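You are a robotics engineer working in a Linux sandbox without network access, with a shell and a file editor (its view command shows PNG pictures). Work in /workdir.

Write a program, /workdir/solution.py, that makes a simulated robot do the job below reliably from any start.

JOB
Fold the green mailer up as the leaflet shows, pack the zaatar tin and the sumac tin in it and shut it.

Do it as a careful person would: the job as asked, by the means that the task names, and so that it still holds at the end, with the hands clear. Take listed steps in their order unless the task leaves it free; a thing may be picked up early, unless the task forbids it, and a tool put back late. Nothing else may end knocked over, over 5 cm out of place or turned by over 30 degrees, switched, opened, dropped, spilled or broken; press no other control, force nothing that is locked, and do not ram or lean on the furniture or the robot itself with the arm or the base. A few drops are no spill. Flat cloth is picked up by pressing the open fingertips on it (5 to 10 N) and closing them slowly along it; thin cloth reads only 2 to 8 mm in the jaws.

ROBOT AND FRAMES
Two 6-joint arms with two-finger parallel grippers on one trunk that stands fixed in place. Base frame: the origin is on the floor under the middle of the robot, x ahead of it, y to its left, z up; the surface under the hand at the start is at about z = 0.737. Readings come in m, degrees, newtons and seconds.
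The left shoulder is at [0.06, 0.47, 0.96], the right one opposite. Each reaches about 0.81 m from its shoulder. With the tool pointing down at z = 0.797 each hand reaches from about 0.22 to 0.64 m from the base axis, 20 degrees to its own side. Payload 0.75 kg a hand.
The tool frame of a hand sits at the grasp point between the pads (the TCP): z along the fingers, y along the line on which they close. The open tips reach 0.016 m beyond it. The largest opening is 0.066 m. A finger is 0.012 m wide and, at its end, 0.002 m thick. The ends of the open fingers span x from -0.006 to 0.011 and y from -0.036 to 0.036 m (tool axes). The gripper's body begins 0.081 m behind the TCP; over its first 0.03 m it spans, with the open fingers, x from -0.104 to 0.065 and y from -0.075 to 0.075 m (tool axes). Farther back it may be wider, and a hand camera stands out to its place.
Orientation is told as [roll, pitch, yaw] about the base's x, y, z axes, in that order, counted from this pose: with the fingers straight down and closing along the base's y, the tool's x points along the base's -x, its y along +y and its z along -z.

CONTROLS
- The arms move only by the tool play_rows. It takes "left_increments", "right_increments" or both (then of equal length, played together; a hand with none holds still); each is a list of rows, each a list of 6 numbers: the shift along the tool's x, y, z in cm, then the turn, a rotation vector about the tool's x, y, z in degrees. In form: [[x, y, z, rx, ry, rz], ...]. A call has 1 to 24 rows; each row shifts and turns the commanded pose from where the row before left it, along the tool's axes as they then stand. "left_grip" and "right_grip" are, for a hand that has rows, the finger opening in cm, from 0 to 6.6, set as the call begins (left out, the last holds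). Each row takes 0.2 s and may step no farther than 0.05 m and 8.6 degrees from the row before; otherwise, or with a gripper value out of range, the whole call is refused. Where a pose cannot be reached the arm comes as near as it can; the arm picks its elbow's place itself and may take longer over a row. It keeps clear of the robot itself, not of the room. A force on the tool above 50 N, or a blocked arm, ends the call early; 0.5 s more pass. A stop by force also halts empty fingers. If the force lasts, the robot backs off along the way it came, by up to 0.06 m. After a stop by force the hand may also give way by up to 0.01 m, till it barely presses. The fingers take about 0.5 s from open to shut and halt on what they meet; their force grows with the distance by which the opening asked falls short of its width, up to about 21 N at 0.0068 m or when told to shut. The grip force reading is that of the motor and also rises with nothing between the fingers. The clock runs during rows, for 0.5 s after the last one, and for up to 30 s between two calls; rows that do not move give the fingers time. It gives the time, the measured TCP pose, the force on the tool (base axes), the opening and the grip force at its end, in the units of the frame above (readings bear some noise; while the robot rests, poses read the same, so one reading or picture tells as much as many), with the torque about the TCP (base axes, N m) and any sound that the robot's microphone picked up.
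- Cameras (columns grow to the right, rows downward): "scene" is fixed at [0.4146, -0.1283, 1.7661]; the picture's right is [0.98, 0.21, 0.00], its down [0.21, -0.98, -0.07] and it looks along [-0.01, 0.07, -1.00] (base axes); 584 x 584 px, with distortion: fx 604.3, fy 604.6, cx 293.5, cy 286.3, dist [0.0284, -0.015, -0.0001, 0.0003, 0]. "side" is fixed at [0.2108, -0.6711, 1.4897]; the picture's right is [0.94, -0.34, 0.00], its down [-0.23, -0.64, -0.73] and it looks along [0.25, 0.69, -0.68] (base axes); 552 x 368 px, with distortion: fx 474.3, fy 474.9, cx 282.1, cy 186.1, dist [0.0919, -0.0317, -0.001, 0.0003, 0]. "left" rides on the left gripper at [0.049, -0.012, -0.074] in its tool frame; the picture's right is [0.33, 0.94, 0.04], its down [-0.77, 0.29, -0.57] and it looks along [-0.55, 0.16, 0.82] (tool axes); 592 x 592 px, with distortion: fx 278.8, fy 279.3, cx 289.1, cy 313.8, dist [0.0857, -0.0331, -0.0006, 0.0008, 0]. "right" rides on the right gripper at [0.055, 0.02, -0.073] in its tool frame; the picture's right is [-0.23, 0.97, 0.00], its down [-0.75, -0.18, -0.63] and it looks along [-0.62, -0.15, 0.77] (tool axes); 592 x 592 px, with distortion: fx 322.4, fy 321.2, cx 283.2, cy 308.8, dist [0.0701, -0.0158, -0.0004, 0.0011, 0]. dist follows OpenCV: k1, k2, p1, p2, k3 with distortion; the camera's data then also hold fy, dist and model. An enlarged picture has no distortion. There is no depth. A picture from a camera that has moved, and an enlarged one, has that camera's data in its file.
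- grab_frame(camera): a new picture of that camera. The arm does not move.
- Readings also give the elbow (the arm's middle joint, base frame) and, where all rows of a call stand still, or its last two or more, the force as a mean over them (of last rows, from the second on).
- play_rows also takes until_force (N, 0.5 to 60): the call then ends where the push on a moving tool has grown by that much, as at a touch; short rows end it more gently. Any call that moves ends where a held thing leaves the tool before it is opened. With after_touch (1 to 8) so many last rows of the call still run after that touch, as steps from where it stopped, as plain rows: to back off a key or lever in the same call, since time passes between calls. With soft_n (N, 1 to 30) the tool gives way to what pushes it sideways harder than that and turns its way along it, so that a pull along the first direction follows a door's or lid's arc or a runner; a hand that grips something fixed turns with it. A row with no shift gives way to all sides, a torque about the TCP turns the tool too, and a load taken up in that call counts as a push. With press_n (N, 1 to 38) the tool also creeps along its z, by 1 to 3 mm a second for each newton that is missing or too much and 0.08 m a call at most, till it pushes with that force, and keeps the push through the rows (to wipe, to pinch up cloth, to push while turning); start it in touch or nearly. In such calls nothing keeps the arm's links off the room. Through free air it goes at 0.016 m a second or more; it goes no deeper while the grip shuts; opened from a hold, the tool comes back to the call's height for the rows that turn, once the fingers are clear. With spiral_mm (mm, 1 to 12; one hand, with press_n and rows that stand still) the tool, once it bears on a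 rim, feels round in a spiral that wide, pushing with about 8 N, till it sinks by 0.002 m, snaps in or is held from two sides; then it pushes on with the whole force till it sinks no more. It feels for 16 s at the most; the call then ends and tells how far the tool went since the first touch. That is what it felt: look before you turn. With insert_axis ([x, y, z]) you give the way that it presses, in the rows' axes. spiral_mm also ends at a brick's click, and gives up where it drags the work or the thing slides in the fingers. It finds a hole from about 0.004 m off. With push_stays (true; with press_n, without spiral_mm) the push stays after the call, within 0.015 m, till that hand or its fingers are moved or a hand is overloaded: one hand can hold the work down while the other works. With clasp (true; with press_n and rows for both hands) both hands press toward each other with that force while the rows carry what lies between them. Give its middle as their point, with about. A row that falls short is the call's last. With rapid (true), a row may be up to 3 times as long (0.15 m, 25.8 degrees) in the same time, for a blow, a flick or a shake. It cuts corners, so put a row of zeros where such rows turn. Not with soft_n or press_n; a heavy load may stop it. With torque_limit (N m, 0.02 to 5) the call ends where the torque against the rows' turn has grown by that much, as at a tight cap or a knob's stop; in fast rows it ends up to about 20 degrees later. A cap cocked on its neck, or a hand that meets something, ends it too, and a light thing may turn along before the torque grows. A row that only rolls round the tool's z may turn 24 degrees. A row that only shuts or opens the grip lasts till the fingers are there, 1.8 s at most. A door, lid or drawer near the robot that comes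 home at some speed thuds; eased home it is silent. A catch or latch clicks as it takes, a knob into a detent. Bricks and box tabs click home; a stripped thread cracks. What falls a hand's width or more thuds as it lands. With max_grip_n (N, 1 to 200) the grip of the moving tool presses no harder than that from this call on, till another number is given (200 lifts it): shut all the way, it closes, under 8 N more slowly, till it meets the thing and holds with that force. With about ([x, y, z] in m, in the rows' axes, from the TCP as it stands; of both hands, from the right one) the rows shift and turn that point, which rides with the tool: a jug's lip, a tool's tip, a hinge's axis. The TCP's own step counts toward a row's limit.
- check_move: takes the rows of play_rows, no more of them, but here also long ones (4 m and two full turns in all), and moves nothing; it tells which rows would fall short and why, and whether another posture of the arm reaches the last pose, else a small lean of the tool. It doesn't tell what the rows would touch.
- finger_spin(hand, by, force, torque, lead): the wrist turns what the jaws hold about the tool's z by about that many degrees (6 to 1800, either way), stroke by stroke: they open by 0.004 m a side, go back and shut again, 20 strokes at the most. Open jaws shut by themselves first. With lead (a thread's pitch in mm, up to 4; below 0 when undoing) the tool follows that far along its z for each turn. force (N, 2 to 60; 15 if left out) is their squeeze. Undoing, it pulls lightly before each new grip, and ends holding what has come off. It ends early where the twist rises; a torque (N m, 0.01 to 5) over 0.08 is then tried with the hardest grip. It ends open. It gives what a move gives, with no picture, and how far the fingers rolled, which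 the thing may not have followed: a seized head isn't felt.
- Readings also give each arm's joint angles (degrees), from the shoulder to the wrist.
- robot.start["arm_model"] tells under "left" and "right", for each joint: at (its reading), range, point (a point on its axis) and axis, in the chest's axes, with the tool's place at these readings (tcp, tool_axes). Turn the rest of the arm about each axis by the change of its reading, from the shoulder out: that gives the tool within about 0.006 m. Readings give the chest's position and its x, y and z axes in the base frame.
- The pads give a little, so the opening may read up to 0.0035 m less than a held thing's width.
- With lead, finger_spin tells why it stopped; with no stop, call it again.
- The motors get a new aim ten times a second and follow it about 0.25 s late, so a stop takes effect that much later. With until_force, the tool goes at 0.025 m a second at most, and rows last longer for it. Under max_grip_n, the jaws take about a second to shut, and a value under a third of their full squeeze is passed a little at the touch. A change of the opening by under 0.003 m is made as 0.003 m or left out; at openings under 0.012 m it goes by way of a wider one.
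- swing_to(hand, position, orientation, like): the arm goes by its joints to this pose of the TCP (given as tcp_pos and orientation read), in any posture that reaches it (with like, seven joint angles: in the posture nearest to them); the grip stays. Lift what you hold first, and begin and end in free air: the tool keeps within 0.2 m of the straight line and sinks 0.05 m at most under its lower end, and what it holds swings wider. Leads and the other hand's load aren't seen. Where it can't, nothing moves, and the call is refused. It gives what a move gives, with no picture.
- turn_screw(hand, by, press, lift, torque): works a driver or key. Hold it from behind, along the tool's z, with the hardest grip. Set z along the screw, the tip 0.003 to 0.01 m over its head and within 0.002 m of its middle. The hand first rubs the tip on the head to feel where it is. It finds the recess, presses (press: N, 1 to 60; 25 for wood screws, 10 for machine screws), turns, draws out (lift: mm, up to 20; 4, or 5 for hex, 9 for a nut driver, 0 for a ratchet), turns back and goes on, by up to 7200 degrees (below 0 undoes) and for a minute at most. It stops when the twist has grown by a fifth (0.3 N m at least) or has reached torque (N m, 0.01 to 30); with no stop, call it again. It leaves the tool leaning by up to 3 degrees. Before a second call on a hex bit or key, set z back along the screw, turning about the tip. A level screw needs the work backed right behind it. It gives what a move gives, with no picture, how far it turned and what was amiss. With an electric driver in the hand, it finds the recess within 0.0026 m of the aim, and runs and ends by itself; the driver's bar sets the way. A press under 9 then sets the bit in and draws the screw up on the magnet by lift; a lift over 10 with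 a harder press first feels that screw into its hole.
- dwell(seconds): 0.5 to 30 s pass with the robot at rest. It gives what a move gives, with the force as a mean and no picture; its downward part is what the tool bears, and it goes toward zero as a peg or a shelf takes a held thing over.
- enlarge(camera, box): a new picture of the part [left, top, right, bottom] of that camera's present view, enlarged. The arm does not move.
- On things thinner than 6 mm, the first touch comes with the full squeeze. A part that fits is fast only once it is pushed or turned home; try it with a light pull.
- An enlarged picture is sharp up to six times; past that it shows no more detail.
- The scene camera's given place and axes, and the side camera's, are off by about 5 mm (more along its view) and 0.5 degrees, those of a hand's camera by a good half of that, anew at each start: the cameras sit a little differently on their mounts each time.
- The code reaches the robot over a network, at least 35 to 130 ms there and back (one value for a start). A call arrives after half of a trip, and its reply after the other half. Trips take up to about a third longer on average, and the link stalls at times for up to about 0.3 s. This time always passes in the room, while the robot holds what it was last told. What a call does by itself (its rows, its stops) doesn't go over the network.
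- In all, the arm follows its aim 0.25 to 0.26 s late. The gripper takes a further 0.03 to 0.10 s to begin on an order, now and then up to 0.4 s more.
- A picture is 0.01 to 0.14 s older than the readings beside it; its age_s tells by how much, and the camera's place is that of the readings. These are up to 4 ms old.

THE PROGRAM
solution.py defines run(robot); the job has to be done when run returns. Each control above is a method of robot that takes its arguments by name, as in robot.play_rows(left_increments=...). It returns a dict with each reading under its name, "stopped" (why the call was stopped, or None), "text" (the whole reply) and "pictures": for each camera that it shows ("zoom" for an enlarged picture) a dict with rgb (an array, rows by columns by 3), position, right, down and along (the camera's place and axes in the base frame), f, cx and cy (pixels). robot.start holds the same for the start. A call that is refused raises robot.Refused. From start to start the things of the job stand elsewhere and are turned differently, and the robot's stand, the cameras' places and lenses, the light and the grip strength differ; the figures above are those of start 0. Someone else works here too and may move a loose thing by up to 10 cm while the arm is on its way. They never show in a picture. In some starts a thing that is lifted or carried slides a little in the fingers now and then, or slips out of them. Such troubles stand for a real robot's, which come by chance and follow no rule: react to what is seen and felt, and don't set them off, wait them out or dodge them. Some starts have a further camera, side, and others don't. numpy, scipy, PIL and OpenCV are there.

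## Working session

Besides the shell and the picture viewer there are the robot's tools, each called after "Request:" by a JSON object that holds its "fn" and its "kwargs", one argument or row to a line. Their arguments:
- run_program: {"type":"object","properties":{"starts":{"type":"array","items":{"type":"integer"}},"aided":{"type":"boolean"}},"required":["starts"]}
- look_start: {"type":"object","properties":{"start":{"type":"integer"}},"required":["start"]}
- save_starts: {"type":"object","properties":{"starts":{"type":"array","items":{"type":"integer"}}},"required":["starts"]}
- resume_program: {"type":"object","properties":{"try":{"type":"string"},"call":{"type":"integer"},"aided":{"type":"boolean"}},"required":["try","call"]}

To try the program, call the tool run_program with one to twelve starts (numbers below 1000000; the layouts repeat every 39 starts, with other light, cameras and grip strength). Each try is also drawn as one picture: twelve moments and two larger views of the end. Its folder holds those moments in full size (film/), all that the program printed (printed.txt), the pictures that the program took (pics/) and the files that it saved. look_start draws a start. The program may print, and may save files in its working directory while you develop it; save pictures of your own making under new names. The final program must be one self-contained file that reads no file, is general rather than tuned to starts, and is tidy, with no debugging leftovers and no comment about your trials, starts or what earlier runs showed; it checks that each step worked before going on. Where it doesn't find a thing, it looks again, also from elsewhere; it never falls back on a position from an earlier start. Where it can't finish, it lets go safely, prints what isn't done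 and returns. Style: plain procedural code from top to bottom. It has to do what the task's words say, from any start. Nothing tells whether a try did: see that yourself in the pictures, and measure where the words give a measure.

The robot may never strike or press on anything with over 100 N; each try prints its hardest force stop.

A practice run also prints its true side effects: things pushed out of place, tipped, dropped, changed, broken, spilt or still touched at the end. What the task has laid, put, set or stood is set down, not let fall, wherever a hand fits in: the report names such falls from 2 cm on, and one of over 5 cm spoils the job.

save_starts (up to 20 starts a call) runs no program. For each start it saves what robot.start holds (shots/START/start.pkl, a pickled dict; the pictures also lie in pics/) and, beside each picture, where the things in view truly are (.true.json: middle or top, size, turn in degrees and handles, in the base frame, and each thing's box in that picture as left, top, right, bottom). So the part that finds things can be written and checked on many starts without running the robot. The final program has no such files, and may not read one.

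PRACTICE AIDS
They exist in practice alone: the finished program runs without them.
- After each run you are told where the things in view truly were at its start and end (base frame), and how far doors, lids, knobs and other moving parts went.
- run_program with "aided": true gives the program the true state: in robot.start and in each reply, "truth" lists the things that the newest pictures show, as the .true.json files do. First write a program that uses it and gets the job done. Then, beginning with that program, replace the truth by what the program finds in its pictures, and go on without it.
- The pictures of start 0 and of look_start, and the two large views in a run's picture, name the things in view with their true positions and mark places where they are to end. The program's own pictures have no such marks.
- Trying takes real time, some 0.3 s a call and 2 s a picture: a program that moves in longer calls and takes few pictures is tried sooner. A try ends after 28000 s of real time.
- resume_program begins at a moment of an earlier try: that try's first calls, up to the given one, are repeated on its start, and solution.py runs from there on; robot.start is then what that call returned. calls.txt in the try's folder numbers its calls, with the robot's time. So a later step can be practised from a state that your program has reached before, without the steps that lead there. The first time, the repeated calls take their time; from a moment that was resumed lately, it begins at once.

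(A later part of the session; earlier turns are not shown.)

```bash
cd /workdir && wc src/*.py && cat b.sh && cat src/a_arm.py
```

```text
  338  1945 14581 src/a_arm.py
   61   477  2968 src/b_box.py
  366  2429 19281 src/c_eye.py
  207  1319 10165 src/d_job.py
  111   503  6633 src/dev.py
   57   178  3429 src/dry.py
  253  1696 12615 src/e_fold.py
  177  1171  8763 src/f_shut.py
   27   149  1989 src/fake.py
  236  1126  9172 src/g_main.py
    4     6   128 src/x.py
 1837 10999 89724 total
cat src/a_arm.py src/b_box.py src/c_eye.py src/d_job.py src/e_fold.py src/f_shut.py src/g_main.py src/dev.py > solution.py; echo "OPT.update($1)" >> solution.py; [ -n "$2" ] && cat $2 >> solution.py; python -m py_compile solution.py
"""Folds the green mailer, packs the two tins in it and shuts it.

Lengths are in mm, angles in degrees, forces in N. A hand is named by its side: +1 left, -1 right.
A hand's pose has the tool's axes and lies between the fingertips. Poses of the work are given in
the mailer's frame: origin in the middle of its bottom, x toward the lid, y to the left, z up.
"""
import re

import cv2
import numpy as np
from scipy.ndimage import map_coordinates
from scipy.optimize import least_squares
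from scipy.spatial.transform import Rotation

S = {}  # all that is known of the robot and the work


class Failed(Exception):
    """A step could not be done."""


def check(holds, trouble):
    if not holds:
        raise Failed(trouble)


# ---------------------------------------------------------------- geometry

def cos(angle):
    return np.cos(np.radians(angle))


def sin(angle):
    return np.sin(np.radians(angle))


def rot(axes, angles):
    return Rotation.from_euler(axes, angles, degrees=True).as_matrix()


def pose(point=(0, 0, 0), axes=np.eye(3)):
    T = np.eye(4)
    T[:3, :3], T[:3, 3] = axes, point
    return T


def twist(x):
    """The pose made of a shift x[:3] and a rotation vector x[3:]."""
    return pose(x[:3], Rotation.from_rotvec(x[3:6], degrees=True).as_matrix())


def difference(A, B):
    """The twist that leads from A to B, in the axes of A."""
    D = np.linalg.inv(A) @ B
    return np.r_[D[:3, 3], Rotation.from_matrix(D[:3, :3]).as_rotvec(degrees=True)]


def apply(T, points):
    return np.asarray(points) @ T[:3, :3].T + T[:3, 3]


def shifted(T, x=0, y=0, z=0):
    return pose((x, y, z)) @ T


def back_off(T, distance):
    return T @ pose((0, 0, -distance))


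def mirrored(T, side):
    """A pose laid out for the left side, taken to the given side."""
    M = np.diag([1.0, side, 1, 1])
    return M @ T @ M


def heading(T):
    return np.degrees(np.arctan2(T[1, 0], T[0, 0]))


# ---------------------------------------------------------------- the arms

HAND = {1: "left", -1: "right"}
DOWN = np.diag([-1.0, 1, -1])
TIP = pose((2.5, 0, 16))
UPPER_ARM, FOREARM, WRIST = np.array([59.55, 0, 300]), 300, 199.7
JOINT_LOW = np.array([-174, -103, 3, -174, 8, -174])
JOINT_HIGH = np.array([174, 69.5, 177, 174, 125, 174])
STIFFNESS = np.array([1.5, 5.9, 5.5, 0.3, 1.7, 0.25])  # N m per degree
HULL = [(x, y * g, z) for x, y, z in ((-35, 75, -86), (30, 75, -86), (66, 32, -76), (-107, 25, -100)) for g in HAND]
FRICTION = np.array([0.14, 0.18, 0.42, 0.1, 0.2, 0.11])  # degrees by which a joint trails


def shoulder(side):
    return np.array([60.0, 470 * side, 960])


def forward(side, q):
    """The hand's pose (base frame) at the joint angles q."""
    waist = rot("z", q[0])
    forearm = waist @ rot("y", q[1] + q[2] - 90)
    R = forearm @ rot("XYX", q[3:]) @ rot("y", 90)
    elbow = shoulder(side) + waist @ rot("y", q[1]) @ UPPER_ARM
    return pose(elbow + forearm[:, 0] * FOREARM + R[:, 2] * WRIST, R) @ TIP


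def inverse(side, T):
    """The joint angles for a pose of the hand (base frame)."""
    w = apply(T @ np.linalg.inv(TIP), (0, 0, -WRIST)) - shoulder(side)
    out, far, upper = np.hypot(w[0], w[1]), np.linalg.norm(w), np.linalg.norm(UPPER_ARM)
    rise = np.arctan2(w[2], out) + np.arccos(np.clip((upper**2 + far**2 - FOREARM**2) / (2 * upper * far), -1, 1))
    waist = np.degrees(np.arctan2(w[1], w[0]))
    lift = 90 - np.degrees(rise + np.arctan2(UPPER_ARM[0], UPPER_ARM[2]))
    dip = np.degrees(np.arctan2(upper * np.sin(rise) - w[2], out - upper * np.cos(rise)))
    wrist = Rotation.from_matrix(rot("ZY", [waist, dip]).T @ T[:3, :3] @ rot("y", -90))
    return np.r_[waist, lift, dip + 90 - lift, wrist.as_euler("XYX", degrees=True)]


def body_room(T):
    """How far the gripper's body keeps off the trunk, allowing for a push that lowers it."""
    return (apply(T, HULL)[:, ::2] - (188, 852)).max(1).min()


def in_reach(side, T):
    q = inverse(side, T)
    return abs(forward(side, q) - T).max() < 0.1 and min(*(q - JOINT_LOW), *(JOINT_HIGH - q), body_room(T)) > 0


def reachable(side, T):
    """The pose itself (base frame), or else the least leaning of it that the arm reaches."""
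    def leaning(x):
        return T @ twist(np.r_[0, 0, 0, x])

    def excess(x):
        q = inverse(side, leaning(x))
        stretch = np.linalg.norm(apply(leaning(x) @ np.linalg.inv(TIP), (0, 0, -WRIST)) - shoulder(side)) - 598
        limits = np.r_[q - JOINT_HIGH, JOINT_LOW - q, stretch, -body_room(leaning(x))]
        return np.r_[x / 30, np.maximum(limits + 0.5, 0)]

    x = np.zeros(3) if in_reach(side, T) else least_squares(excess, np.zeros(3), diff_step=1e-3).x
    if np.linalg.norm(x) > 25 or not in_reach(side, leaning(x)):
        raise Failed(f"the {HAND[side]} arm does not reach")
    return leaning(x)


def between(side, A, B, part):
    """A pose on the straight way from A to B (base frame), on which the wrist never winds past its ends."""
    q = (1 - part) * inverse(side, A) + part * inverse(side, B)
    return pose((1 - part) * A[:3, 3] + part * B[:3, 3], forward(side, q)[:3, :3])


def lead(side, q, moving, force):
    """By how much the soft joints must be led to stand at q and push with that force at the tips."""
    waist = rot("z", q[0])
    forearm = waist @ rot("YX", [q[1] + q[2] - 90, q[3]])
    along = (forearm @ rot("y", q[4]))[:, 0]
    elbow = shoulder(side) + waist @ rot("y", q[1]) @ UPPER_ARM
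    wrist = elbow + forearm[:, 0] * FOREARM
    axes = np.array([waist[:, 2], waist[:, 1], waist[:, 1], forearm[:, 0], forearm[:, 1], along])
    pivots = np.array([shoulder(side), shoulder(side), elbow, wrist, wrist, wrist])

    def torques(point, push):
        return (np.cross(point - pivots, push) * axes).sum(1) / 1000

    weight = (torques(0.3 * shoulder(side) + 0.7 * elbow, (0, 0, 7.85)) * [0, 1, 0, 0, 0, 0]
              + torques((elbow + wrist) / 2, (0, 0, 7.35)) + torques(wrist + along * 100, (0, 0, 7.35)))
    sag = weight * [0, 0.15, 0.25, 0, 0, 0] + [0, 0, 0, 0, 0.2, 0]
    drag = moving * (FRICTION + abs(weight) * [0, 0.085, 0, 0, 0, 0])
    return sag + drag + torques(forward(side, q)[:3, 3], force) / STIFFNESS


def read_pose(side):
    reply, name = S["reply"], HAND[side]
    return pose(np.array(reply[name + "_tcp_pos"]) * 1000, rot("xyz", reply[name + "_orientation"]) @ DOWN) @ TIP


def joints(side):
    """The true joint angles: the readings with their calibrated offsets."""
    return inverse(side, read_pose(side)) + S["offsets"][side]


def here(side):
    """Where the hand is, in the mailer's frame."""
    return np.linalg.inv(S["box"]) @ forward(side, joints(side))


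def aimed(side):
    """Where the hand was last sent, in the mailer's frame."""
    return np.linalg.inv(S["box"]) @ S["aim"][side]


def opening(side):
    return S["reply"][HAND[side] + "_grip_width"] * 1000


def pin(side):
    """Makes an arm's command known by swinging it there. It is not known well at the start or after a stop."""
    if side in S["adrift"]:
        tcp, name = S["command"][side] @ np.linalg.inv(TIP), HAND[side]
        angles = Rotation.from_matrix(tcp[:3, :3] @ DOWN).as_euler("xyz", degrees=True)
        S["reply"] = S["robot"].swing_to(hand=name, position=(tcp[:3, 3] / 1000).tolist(), orientation=angles.tolist(),
                                         like=S["reply"][name + "_joint angles"])
        S["adrift"].remove(side)


def guess_commands():
    """The robot holds its arms where they have come to stand."""
    for side in HAND:
        q = inverse(side, read_pose(side))
        S["command"][side] = forward(side, q + 0.75 * lead(side, q, 0, (0, 0, 0)))
    S["adrift"] = set(HAND)


def play(commands, grip):
    """Sends lists of commanded poses (base frame) as rows, after checking that none falls short."""
    while any(commands.values()):
        rows = {}
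        for side, poses in commands.items():
            chain = np.array([S["command"][side]] + poses[:24]) @ np.linalg.inv(TIP)
            rows[HAND[side] + "_increments"] = [(difference(A, B) * [0.1, 0.1, 0.1, 1, 1, 1]).tolist()
                                                for A, B in zip(chain, chain[1:])]
        verdict = S["robot"].check_move(**rows)["text"]
        if "short" in verdict:
            raise Failed(verdict)
        grips = {HAND[side] + "_grip": float(width) / 10 for side, width in grip.items()}
        S["reply"] = S["robot"].play_rows(**rows, **grips)
        stopped = S["reply"]["stopped"]
        if not stopped:
            S["command"].update({side: poses[:24][-1] for side, poses in commands.items()})
            commands = {side: poses[24:] for side, poses in commands.items()}
            continue
        standing = dict(S["command"])
        guess_commands()
        show('STOP', HAND)  # DEV
        if "left the tool" not in stopped:
            for side in HAND:
                S["aim"][side], S["force"][side] = forward(side, joints(side)), np.zeros(3)
            raise Failed(stopped)
        # Card that springs away from between the fingers also ends a call: take it up where it ended.
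        done = int(re.search(r"\d+", stopped).group()) - 1
        count = max(map(len, commands.values()))
        commands = {side: commands.get(side, [standing[side]] * count)[done:] for side in HAND}


def move(paths, step=25, grip=None, force=None, rest=1):
    """Moves the hands through poses {side: pose or list}, at most step mm a row.

    force {side: vector or list} is what the tips are to push with at those poses.
    """
    paths = {side: [reachable(side, S["box"] @ T) for T in np.reshape(path, (-1, 4, 4))] for side, path in paths.items()}
    count = max(map(len, paths.values()))
    pushes = {side: np.broadcast_to((force or {}).get(side, 0.0), (count, 3)) @ S["box"][:3, :3].T for side in paths}
    before = {side: joints(side) for side in paths}
    commands = {side: [] for side in paths}
    aim, push = dict(S["aim"]), dict(S["force"])
    for i in range(count):
        ways = {side: difference(aim[side], paths[side][i]) for side in paths}
        rows = max(max(np.linalg.norm(way[:3]) / step, np.linalg.norm(way[3:]) / min(6, step),
                       np.linalg.norm(pushes[side][i] - push[side]) / 8) for side, way in ways.items())
        rows = max(1, int(np.ceil(rows)))
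        for side in paths:
            for part in np.arange(1, rows + 1) / rows:
                q = inverse(side, reachable(side, between(side, aim[side], paths[side][i], part)))
                change, before[side] = q - before[side], q
                S["moving"][side] = np.where(abs(change) > 0.03, np.sign(change), S["moving"][side])
                ahead = lead(side, q, S["moving"][side], push[side] + (pushes[side][i] - push[side]) * part)
                commands[side].append(forward(side, q + ahead - S["offsets"][side]))
            aim[side], push[side] = paths[side][i], pushes[side][i]
    chain = {side: [S["command"][side]] for side in paths}
    for targets in zip(*commands.values()):
        ways = [difference(chain[side][-1], T) for side, T in zip(paths, targets)]
        rows = 1 + int(max(max(np.linalg.norm(way[:3]) / 48, np.linalg.norm(way[3:]) / 8.4) for way in ways))
        for side, way in zip(paths, ways):
            chain[side] += [chain[side][-1] @ twist(way * (j + 1) / rows) for j in range(rows)]
    play({side: poses[1:] + poses[-1:] * rest for side, poses in chain.items()}, grip or {})
    S["aim"], S["force"] = aim, push


def tool(point, lean=0, toward=0, spin=0):
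    """Tips at point, the hand leaning toward that azimuth; at spin 0 the fingers close along y."""
    return pose(point, rot("ZYZ", [toward, lean, spin - toward]) @ DOWN)


def touch_down(poses, newtons):
    """Sets the fingertips {side: pose} down on what lies there. Gives the poses in which they bear.

    The joints give by about a millimetre for each newton, so the push also finds a surface that lies lower.
    """
    move(poses, force={side: (0, 0, newtons / 2) for side in poses}, rest=0)
    move({side: [T] * 5 for side, T in poses.items()},
         force={side: [(0, 0, z * newtons) for z in (0.2, -0.1, -0.4, -0.7, -1)] for side in poses})
    found = {side: pose(here(side)[:3, 3], T[:3, :3]) for side, T in poses.items()}
    move(found, force={side: (0, 0, -newtons) for side in poses}, rest=0)
    return found


def begin(robot):
    S.update(robot=robot, reply=robot.start, box=pose(), table=742, model=card_model(), angles={}, locked=[], tins={}, cameras={})
    for key in ("offsets", "mount", "moving"):
        S[key] = {side: np.zeros(6) for side in HAND}
    S["force"] = {side: np.zeros(3) for side in HAND}
    S["aim"], S["command"] = {side: read_pose(side) for side in HAND}, {}
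    guess_commands()


def slide(paths, newtons):
    """Draws what lies under the pressing fingertips along these paths, and makes up for what it trails."""
    force = {}
    for side, path in paths.items():
        way = (path[-1] - path[0])[:3, 3]
        # An arm that stretches digs in if it meets more friction than it is led for, one that pulls if it meets less.
        stretches = way @ (path[0][:3, 3] - apply(np.linalg.inv(S["box"]), shoulder(side))) > 0
        force[side] = ((0.6 if stretches else 0.3) * way / (np.linalg.norm(way) + 2) - (0, 0, 1)) * newtons
    move(paths, 10, force=force)
    if len(paths) == 1:
        move({side: shifted(path[-1], *(path[-1] - here(side))[:2, 3])}, 5, force=force)


def lift_off(sides, height):
    """Takes the push away, then lifts the hands."""
    move({side: [here(side), shifted(here(side), z=8), shifted(aimed(side), z=height)] for side in sides}, rest=0)


def work(side, path, step=25, grip=None, force=(0, 0, 0), rest=1):
    """Moves one hand through poses laid out for the left side. A hand that holds the work down leans against its push."""
    paths, forces = {side: mirrored(np.reshape(path, (-1, 4, 4)), side)}, {side: np.array(force) * (1, side, 1)}
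    holds = S["force"][-side] @ S["aim"][-side][:3, 2] > 16
    if holds and (forces[side][..., :2].any() or S["force"][-side][:2].any()):
        paths[-side] = [aimed(-side)] * len(paths[side])
        forces[-side] = forces[side] * (-0.6, -0.6, 0) + S["force"][-side] * (0, 0, 1)
    move(paths, step, None if grip is None else {side: grip}, forces, rest)


def hold_down(side, T, newtons=25, grip=40, height=70):
    """One hand comes down on the card at a pose laid out for the left side and stays pressing."""
    work(side, [shifted(T, z=height), shifted(T, z=15)], 35, grip, rest=0)
    touch_down({side: mirrored(T, side)}, newtons)
```

```bash
cd /workdir && cat src/d_job.py
```

```text
# ---------------------------------------------------------------- getting ready

def park(*sides):
    move({side: np.linalg.inv(S["box"]) @ mirrored(tool((330, 380, 960), 0, 0, -30), side) for side in sides}, 45)
    for side in sides:
        pin(side)


def from_shoulder(side, point, least=8, spin=None, height=110):
    """A pose with the tips at point (mailer's frame) that leans no more than it must to be reached from that height."""
    x, y, _ = apply(np.linalg.inv(S["box"]), shoulder(side)) - point
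    for toward in np.degrees(np.arctan2(y, x)) + side * np.arange(0, 81, 20):
        for lean in sorted(range(-28, 45, 4), key=lambda lean: abs(lean - least)):
            T = tool(point, lean, toward, toward + 180 if spin is None else spin)
            if all(in_reach(side, S["box"] @ shifted(near, out * cos(toward), out * sin(toward), z))
                   for near, z in ((T, -25), (T, 100), (back_off(T, height), 0)) for out in (-15, 15)):
                return T
    raise Failed(f"the {HAND[side]} arm does not reach")


def look_down(point, height, spin=None):
    """A picture of the left hand's camera with the tips that high over a point (base frame)."""
    point = apply(np.linalg.inv(S["box"]), point)
    move({1: back_off(from_shoulder(1, point + (0, 0, 30), 0, spin, height - 30), height - 30)}, 45, {1: 66}, rest=2)
    return hand_picture(1)


def in_mailer(point):
    return bool(S["locked"]) and (abs(apply(np.linalg.inv(S["box"]), point)[:2]) < (59, 90)).all()


def tin_top(x, y):
    """The top of a tin that stands at this place: on the board, in the mailer or on the table."""
    point = np.array([x, y, S["table"] + TIN])
    if "board" not in S or (abs(apply(np.linalg.inv(S["board"]), point)[:2]) < S["board home"][1]).all():
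        return point + (0, 0, BOARD)
    return point + (0, 0, CARD * in_mailer(point))


def find_tin(name):
    """Looks for a tin where it was last seen, then in the whole room, then from other places; ends close over it."""
    for place in (S["tins"].get(name), "scene", (380, 170), (330, 320), (500, 250), (280, 60)):
        if isinstance(place, str):
            park(1)
            found = seek_tin(room_picture(place), name, tin_top(380, 150), 300)
        elif place is not None:
            found = seek_tin(look_down(tin_top(*place[:2]), 160), name, tin_top(*place[:2]), 180)
        if place is not None and found is not None:
            if not in_mailer(found):
                found = seek_tin(look_down(found, 70), name, tin_top(*found[:2]), 130)
            if found is not None:
                S["tins"][name] = found
                return found
    raise Failed(f"the {name} tin is not to be seen")


def find_board(places):
    """The board's pose and half sizes. Each of the places where it may lie is a pair of points along it."""
    for height, turn in ((170, 0), (210, 30), (210, -30)):
        for ends in places:
            along = np.degrees(np.arctan2(*(ends[1] - ends[0])[1::-1]))
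            picture = look_down(np.mean(ends, 0), height, (along + 50) % 180 - 140 + turn)
            tins = [seek_tin(picture, name, top, 40) for name, top in S["tins"].items()]
            if any(top is None for top in tins):
                continue
            board, half, score = seek_board(picture, [(*end[:2], S["table"] + BOARD) for end in tins or ends])
            log('board',board[:2,3],round(heading(board)),half*2,round(score,2))  # DEV
            if score > 0.5:
                # The close looks at the tins tell better where things lie than a look from this high.
                error = np.mean(tins, 0) - np.mean(ends, 0) if tins else np.zeros(3)
                return pose(-error) @ board, half
    raise Failed("the board is not to be seen")


def press_and_slide(paths, newtons):
    """The fingertips come down at the beginning of these paths and draw along what lies there."""
    move({side: shifted(path[0], z=110) for side, path in paths.items()}, 45, dict.fromkeys(paths, 0), rest=0)
    move({side: shifted(path[0], z=25) for side, path in paths.items()}, rest=0)
    found = touch_down({side: shifted(path[0], z=4) for side, path in paths.items()}, min(22, 2 * newtons))
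    slide({side: [pose((found[side] - path[0])[:3, 3]) @ T for T in path] for side, path in paths.items()}, newtons)
    show('slid', paths)  # DEV
    lift_off(paths, 110)


def feel_table(x, y):
    """Feels for the table at this place and notes its height. Tells whether it is there."""
    T = from_shoulder(1, np.array([x, y, S["table"]]))
    move({1: [shifted(T, z=110), shifted(T, z=28)]}, 35, {1: 0})
    heights = []
    for z in range(24, -28, -2):
        move({1: shifted(T, z=z)}, rest=0)
        heights.append(here(1)[2, 3])
        there = len(heights) > 2 and heights[-3] - heights[-1] < 1.3
        if there:
            S["table"] = heights[-1]
            break
    log('table',np.round(heights[-4:],1),there)  # DEV
    lift_off([1], 110)
    return there


def slide_board(way):
    """Slides the board by a free spot, away from its left end, which may jut over the table's edge."""
    board, half, tins = S["board"], S["board home"][1], list(S["tins"].values())
    middle = np.mean([board[:3, 3]] * 2 + tins, 0)
    spots = np.mgrid[-120:121:4, -60:61:4, :1].reshape(3, -1).T
    margin, spots = (half - abs(spots[:, :2])).min(1), apply(board, spots)
    room = np.min([margin] + [np.linalg.norm((spots - top)[:, :2], axis=1) - 40 for top in tins], 0)
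    x, y = (spots - middle).T[:2]
    near_trunk = np.maximum(280 - spots[:, 0] - min(way[0], 0), 0)
    spot = spots[np.argmax(np.minimum(room, 18) - np.hypot(x, y / 2) / 15 - np.maximum(y, 0) / 3 - near_trunk / 5)]
    press_and_slide({1: [from_shoulder(1, spot + way * part) for part in np.linspace(0, 1, 6)]}, 20)


def clear_board(limit):
    """Slides the board, with the tins on it, to the left till it lies beyond y = limit or as far as the table goes.

    Gives the y up to which the table is then free.
    """
    S["box"] = pose()
    for _ in range(4):
        tins = np.array([find_tin(name) for name in TINS])
        board, half = find_board([tins])
        S["board"], middle = board, (board[:3, 3] + tins.mean(0)) / 2
        way = np.array([np.clip(middle[0], 330, 430) - middle[0], limit + 10 - board[1, 3] + abs(board[1, :2]) @ half, 0])
        while "board home" not in S and way[1] > 100 and not feel_table(*(middle + way + (0, 50, 0))[:2]):
            limit, way[1] = limit - 25, way[1] - 25
        S.setdefault("board home", (board, half))
        if way[1] < 12 and way[0] < 40:
            return limit
        slide_board(np.maximum(way, (-np.inf, 0, 0)))
    raise Failed("the board does not slide aside")


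def find_blank():
    park(*HAND)
    for name in ("scene", "side", "scene"):
        if name in S["robot"].start["pictures"]:
            box, score = seek_blank(room_picture(name), S["table"] + CARD / 2)
            log('blank',box[:2,3],round(heading(box)),round(score,2))  # DEV
            if score > 0.5:
                return box
    raise Failed("the mailer is not to be seen")


def drag_blank(goal):
    """The hands press on flat parts of the blank and slide it to goal (base frame), or one of them toward it."""
    way = difference(S["box"], goal)

    def path(side, spots, way):
        for x, y in spots:
            points = [apply(twist(way * part), (x, y * side, CARD / 2)) for part in np.linspace(0, 1, 6)]
            placed = apply(S["box"], points)
            if placed[:, 0].min() > 285 and np.linalg.norm((placed - shoulder(side))[:, :2], axis=1).max() < 660:
                return [from_shoulder(side, point) for point in points]
        return None

    paths = {side: path(side, ((0, 150), (30, 180), (85, 110), (175, 80)), way) for side in HAND}
    if not all(paths.values()):
        side, way = (1 if S["box"][1, 3] > 0 else -1), way * (0.7, 0.7, 0, 0, 0, 0)
        paths = {side: path(side, ((85, 0), (170, 0)), way)}
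    if not all(paths.values()):
        raise Failed("the blank is out of reach")
    press_and_slide(paths, 12)
    S["box"] = S["box"] @ twist(way)


def close_to(goal, shift, turn):
    way = difference(S["box"], goal)
    return np.linalg.norm(way[:2]) < shift and abs(way[5]) < turn


def make_room():
    """Brings the blank to where both hands reach all of it."""
    free = clear_board(min(-35, find_blank()[1, 3] + 245) + 238)
    goal = level((308, free - 238, S["table"] + CARD / 2, 0))
    for _ in range(5):
        S["box"] = find_blank()
        if close_to(goal, 14, 4):
            return
        drag_blank(goal)
    raise Failed("the blank does not slide to its place")


def calibrate():
    """Each hand looks at the flat blank in many postures; from that the arms and cameras are trued."""
    views = []
    for side in HAND:
        for lean, toward, spin in ((15, 120, -58), (35, 90, -100), (25, 90, -155), (5, 120, -188), (20, 180, -130),
                                   (20, -90, -90), (20, -90, 0), (5, 120, 72), (35, 90, 90), (40, 90, 0)):
            T = tool((35, 115 if toward < 0 else 50, 0), lean, toward, spin) @ pose((20, 0, -170))
            move({side: mirrored(T, side)}, 45, grip={side: 66}, rest=2)
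            picture = hand_picture(side)
            camera, information, count = fit_camera(picture, S["box"], (45, 30, 20, 12, 6, 3, 3))
            S.setdefault('dbg',[]).append((picture,S['moving'][side].copy(),count,side,camera))  # DEV
            if count > 50:
                views.append(dict(side=side, joints=inverse(side, read_pose(side)), bracket=picture["bracket"],
                                  seen=np.linalg.inv(S["box"]) @ camera, information=information))
                views[-1]['moving']=S['moving'][side].copy()  # DEV
        park(side)
    check(all(sum(view["side"] == side for view in views) > 6 for side in HAND), "the blank is not seen well")
    misfit = solve_calibration(views)
    log('cal',round(misfit,2),len(views),min(d[2] for d in S['dbg']),S['offsets'],S['mount']);S['views']=views;S.pop('dbg')  # DEV
    check(misfit < 2, "the views of the blank do not agree")
    S["table"] = S["box"][2, 3] - CARD / 2
```

```bash
cd /workdir && cat src/e_fold.py
```

```text
# ---------------------------------------------------------------- folding

def as_left(side, angles=None):
    """The creases' angles, with those of this side standing for the left ones."""
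    angles = S["angles"] if angles is None else angles
    return {name if isinstance(name, str) else (name[0], name[1] * side): angle for name, angle in angles.items()}


VIEWS = [tool((-25, 140, 150), 5, -60, -60), tool((-50, 175, 135), 30, 130, -35)]


def look(side, expected=None, views=VIEWS[:1]):
    """This hand looks where the mailer lies and how its creases stand. Gives them as as_left does.

    expected holds the creases that were just worked on, with the angles at which they should have come to rest.
    """
    expected, before = as_left(side, expected or {}), S["box"]
    S["angles"].update(expected)
    for places in (views, VIEWS[::-1], VIEWS):
        pictures = []
        for place in places:
            work(side, place, 40, 66, rest=2)
            pin(side)
            pictures.append(hand_picture(side))
        keep(pictures,list(expected));bef=S['box'],dict(S['angles'])  # DEV
        box, angles, misfit = fit_mailer(pictures, list(expected))
        settled, S["box"] = close_to(box, 25, 10) and misfit < 3500, box
        S["angles"],angles0=angles,S["angles"];looked(bef,expected,misfit);S["angles"]=angles0  # DEV
        if settled:
            S["angles"] = {name: max(angle, 0) if S["angles"].get(name) or angle > 12 else 0 for name, angle in angles.items()}
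            check(S["force"][-side][2] > -10 or close_to(before, 25, 10), "the mailer has been moved")
            return as_left(side)
    raise Failed("the mailer does not look as it should")


def against(hinge, angle, inward, onward, turn=0):
    """A force on a panel's edge: toward its hinge and on along its arc."""
    return hinge[:3, :3] @ (rot("y", -angle) @ (-inward, -inward * np.tan(np.radians(turn)), onward))


def about(hinge, angle):
    return hinge @ pose(axes=rot("y", -angle)) @ np.linalg.inv(hinge)


def prise_up(side, name, edge, bow, slant, gap, flip, turn, rises, push, onward):
    """Lifts a panel that lies flat: a pad pushes on its edge and takes it up by friction.

    edge is the place on the edge, from the panel's crease; bow holds the angles that the creases are bent to.
    """
    angles = {**as_left(side), **dict.fromkeys(bow, 0)}
    hinge, (reach, along) = crease(name, angles), edge

    def at(part, out):
        point = apply(panel(name, {**angles, **{n: a * part for n, a in bow.items()}}), (reach + out, along, height))
        return pad(pose(point, hinge[:3, :3]), 0, (0, 0, 0), np.interp(part, (0, 1), rises), slant, gap, flip, turn)

    def follow(parts, inward, onward):
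        work(side, [at(part, 0) for part in parts], 10, rest=0,
             force=[against(hinge, part * sum(bow.values()), inward, onward * min(1, 3 * part), turn) for part in parts])

    height = 6 * abs(sin(slant)) - CARD / 2
    work(side, [shifted(at(0, 9), z=80), shifted(at(0, 9), z=9)], 35, gap)
    height += np.clip(touch_down({side: mirrored(at(0, 9), side)}, 4)[side][2, 3] - at(0, 9)[2, 3], -3, 3)
    for inward, down in ((5, 2), (7, 1), (9, 1), (11, 0)):
        work(side, at(0, 0), 3, force=against(hinge, 0, inward, -down, turn))
        short = (mirrored(here(side), side) - at(0, 0))[:3, 3] @ hinge[:3, 0]
        if short < 3.5:
            break
    show(('in', inward, round(short), round(height)))  # DEV
    reach += np.clip(short, -4, 3)
    follow(np.linspace(0, 1, 15)[1:], push, onward)
    show('top', [side])  # DEV
    follow(np.linspace(1, 0.45, 5)[1:], 2, 0)
    work(side, [at(0.45, 12), shifted(at(0.45, 12), z=70)], 15, rest=0)


def push_over(side, name, edge, slant, gap, flip, turn, rises, goal, depth, newtons):
    """Sets a pad behind the raised edge of a panel and folds it to goal. Gives the way back."""
    hinge, (reach, along), start = crease(name, as_left(side)), edge, as_left(side)[name]
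    depth = min(depth, reach * sin(start) - 3)

    def at(angle):
        share = np.clip((angle - rises[1] + 15) / 30, 0, 1)
        behind = pad(hinge, angle, (reach - depth * share, along, -CARD / 2), np.clip(angle, *rises), slant, gap, flip, turn)
        return back_off(behind, -depth * (1 - share))

    clear = pose(hinge[:3, 0] * 9)
    work(side, [shifted(clear @ at(start), z=80), shifted(clear @ back_off(at(start), depth), z=10)], 35, gap, rest=0)
    work(side, [clear @ back_off(at(start), depth), clear @ at(start)], 8)
    work(side, at(start), 4, force=-hinge[:3, 0] * min(newtons, 4), rest=0)
    folding = np.linspace(start, goal, 16)
    work(side, [at(a) for a in folding], 15,
         force=[against(hinge, a, np.interp(np.clip(a, *rises) - a, (15, 55), (0, 5)), newtons, turn) for a in folding])
    show('over', [side])  # DEV
    rest = max(0.55 * goal - 10, start + 5)
    return [at(a) for a in np.linspace(goal, rest, 8)] + [clear @ back_off(at(rest), 60)]


def pinching(name, angle, place, slant, flip, angles):
    """The pose in which a hand holds a panel by its faces."""
    return pad(crease(name, angles), angle, (*place, 0), angle, slant, 0, flip)


def pinch(side, T):
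    work(side, T, 8)
    work(side, T, grip=0, rest=4)
    check(0.8 < opening(side) < 7, "the fingers missed the card")


def lift_by_ear(side, slant, flip):
    ear = ("front ear", 1)
    push_over(side, ear, (55, 22), slant, 28, flip, 0, (62, 62), 60, 18, 2)
    held = pinching(ear, 62, (20, 28), slant, flip, as_left(side))
    pinch(side, held)
    hinge = crease("front", {})
    rising = range(3, 46, 3)
    work(side, [about(hinge, a) @ held for a in rising], force=[against(hinge, a, 0, 3) for a in rising])
    work(side, [about(hinge, a) @ held for a in (42, 36, 30, 26)])
    work(side, about(hinge, 26) @ held, grip=28, rest=2)
    work(side, back_off(about(hinge, 26) @ held, 70), 12, rest=0)


def sweep_ear(side, wall, goal, posture):
    """The shut fingers take an ear of a standing wall round to goal and let it spring back."""
    name, angles = (wall + " ear", 1), as_left(side)
    start, rest = angles.get(name, 0) - 20, 0.55 * goal - 20

    def at(angle):
        gives = np.interp(angle, (start + 15, start + 35, 85, 150), (0, 12, 10, 0)) * (angles[wall] < 80)
        along = 22 if wall == "front" else -14
        x, y, z = apply(crease(name, {wall: angles[wall] + gives}), rot("y", -angle) @ (43, along, -5))
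        behind = np.interp(angle, (-5, 15), (24, 0)) * (wall == "back")
        return level((x, y, max(z, 7), -behind)) @ tool((0, 0, 0), *posture)

    def clear(angle):
        return shifted(at(angle), 18 * (angle <= 0 and wall == "back"), 20 * (angle > 0))

    work(side, [back_off(clear(start), 100), back_off(clear(start), 35)], 35, 0, rest=0)
    work(side, [clear(start)] + [at(a) for a in np.linspace(start, goal, 16)], 12)
    show('swept', [side])  # DEV
    start = max(start, rest - 15)
    work(side, [at(a) for a in np.linspace(goal, rest, 8)] + [clear(rest), back_off(clear(rest), 100)], 20, rest=0)


def hold_front(side, height=25, slant=21):
    """This hand takes the front wall by its faces, stands it upright and presses the mailer down. The other lets go."""
    angles = np.linspace(S["angles"]["front"], 90, 7)
    path = [pinching("front", angle, (height, -51), -slant, 1, {}) for angle in angles]
    work(side, [shifted(path[0], y=40, z=110), shifted(path[0], -42 * cos(angles[0]), 0, 42 * sin(angles[0]))], 35, 24, rest=0)
    pinch(side, path[0])
    work(side, path, force=np.linspace((0, 0, -4), (0, 0, -20), 7))
    S["angles"]["front"] = 90
    if opening(-side) < 7:
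        let_go(-side)


def let_go(side):
    move({side: here(side)}, rest=0)
    move({side: aimed(side)}, grip={side: 24}, rest=2)
    move({side: [shifted(aimed(side), z=40), shifted(aimed(side), y=50 * side, z=110)]}, 15, rest=0)


def on_inner_wall(angles, reach, rise, gap, flip=-1):
    """The hand with its outer pad on the outside of the left inner wall; a gap below 0 means its inner pad."""
    point = apply(panel(("inner", 1), dict(zip(SIDE_WALL, angles))), (reach, 14, -CARD / 2))
    return pad(pose(point, rot("z", 90)), 0, (0, 0, 0), rise, np.interp(angles[0], (0, 60), (5, 13)), gap, flip)


def raise_side(side):
    """Pushes a lifted side wall upright and bends its inner half inward."""
    start = np.array([as_left(side)[name] for name in SIDE_WALL])
    depth = min(14, on_inner_wall(start, 53, 90, 0)[2, 3] - 4)
    flip = -1 if S["locked"] else 1  # the hand's wide side must keep off an upright lid

    def at(angles):
        share = np.clip((sum(angles) - 60) / 30, 0, 1)
        return back_off(on_inner_wall(angles, 53 - depth * share, 73, 40, flip), -depth * (1 - share))

    before = shifted(at(start), y=8)
    work(side, [shifted(before, z=60), shifted(back_off(before, depth), z=10)], 35, 40, rest=0)
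    work(side, [back_off(before, depth), before], 8)
    work(side, at(start), 4, force=(0, -4, 0))
    upright, bent, rest = np.maximum((85, 15, 20), start), (91, 44, 44), (45, 22, 22)
    work(side, [at(a) for a in np.r_[np.linspace(start, upright, 12), np.linspace(upright, bent, 8)]], 8,
         force=np.r_[np.linspace((0, -4, 2), (0, -2, 0), 12), np.linspace((0, -2, 0), (0, -1, -4), 8)])
    zshow('bent', side)  # DEV
    work(side, [at(a) for a in np.linspace(bent, rest, 8)] + [shifted(at(rest), y=10, z=50)], 20, rest=0)


def roll_in(side):
    """One finger takes the inner wall down while the other backs the outer wall; then they squeeze the tabs home."""
    start = np.array([as_left(side)[name] for name in SIDE_WALL])
    over = [on_inner_wall(a, 33, 90, -60) for a in np.linspace(start, np.maximum(start, (90, 52, 52)), 9)]
    work(side, [shifted(over[0], y=20, z=60), shifted(over[0], y=18, z=25)], 35, 56, rest=0)
    work(side, [shifted(over[0], y=15)] + over, 10, force=np.linspace((0, 0, 0), (0, -1, -3), 10), rest=0)
    zshow('level', side)  # DEV

    def astride(gap, height):
        return pose((-14, 96.5 - gap / 2, height), over[-1][:3, :3])

    work(side, shifted(astride(40, 44), y=8), 4, force=(0, 0, -4), rest=0)
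    for gap, height in ((40, 42), (40, 26), (32, 14), (24, 10), (16, 11)):
        work(side, astride(gap, height), 4, gap, force=(0, 0, -5), rest=0)
        zshow((gap, round(opening(side))), side)  # DEV
        check(here(side)[2, 3] < height + 10, "the inner wall does not go down")
    work(side, astride(13, 14), 3, 7, force=(0, 0, -3), rest=3)
    zshow(('shut', opening(side)), side)  # DEV
    for height, newtons in ((10, 15), (7, 28), (6, 38)):
        work(side, astride(13, height), 3, force=(0, 0, -newtons))
        zshow((newtons, opening(side),round(here(side)[2,3])), side)  # DEV
    work(side, astride(13, 8), force=(0, 0, -3), rest=0)
    work(side, astride(13, 8), grip=24, rest=2)
    work(side, astride(13, 75), 15, rest=0)
    zshow('up', side)  # DEV
    work(side, astride(18, 72), 10, 0, rest=2)
    work(side, [astride(18, 59)] * 2, 5, force=[(0, 0, -4), (0, 0, -22)], rest=2)
    zshow('pressed', side)  # DEV
    lift_off([side], 60)


def hold_ears(side):
    """Lays a finger across each ear of this side and presses them down, which holds both walls upright."""
    angles, name = as_left(side), ("back ear", 1)

    def at(wall, ear):
        return tool(apply(panel(name, {"back": wall, name: ear}), (39, -46.3, 0)), 66, 90, -90) @ pose((-11.5, -19, 19))

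    now, upright = (angles["back"], angles[name]), (90, 100)
    start = at(*now)
    work(side, [shifted(start, -10, 70, 60), shifted(start, -4, 40, 16), shifted(start, 0, 0, 10)], 30, 26, rest=0)
    work(side, start, 3, force=(0, 0, -5), rest=0)
    show('on', [side])  # DEV
    work(side, [at(*both) for both in np.linspace(now, upright, 10)], force=(-2, -2, -10))
    show('drawn', [side])  # DEV
    work(side, at(*upright), force=(0, -5, -22))
    show('pressed', [side])  # DEV


def iron_top(side):
    """The shut fingers, held nearly level, lay the side wall's top over the ears and press its crease in."""
    def at(y, z):
        return tool((-10, y, z), 70, 90, -90) @ pose((-6, 0, 0))

    work(side, [at(175, 140), at(170, 64)], 35, 0, rest=0)
    work(side, [at(120, 68), at(95, 72), at(76, 68)], 10, force=(0, -3, 0), rest=0)
    zshow('laid', side)  # DEV
    for y, z, newtons in ((73, 61, 12), (70, 59, 24), (68, 57, 32), (68, 56, 39)):
        if newtons < 35 or here(side)[2, 3] > 54.5:
            work(side, at(y, z), 3, force=(0, -6, -newtons))
            zshow((newtons, round(here(side)[2, 3], 1)), side)  # DEV
    work(side, [at(72, 70), at(110, 100), at(150, 130)], 20, rest=0)
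```

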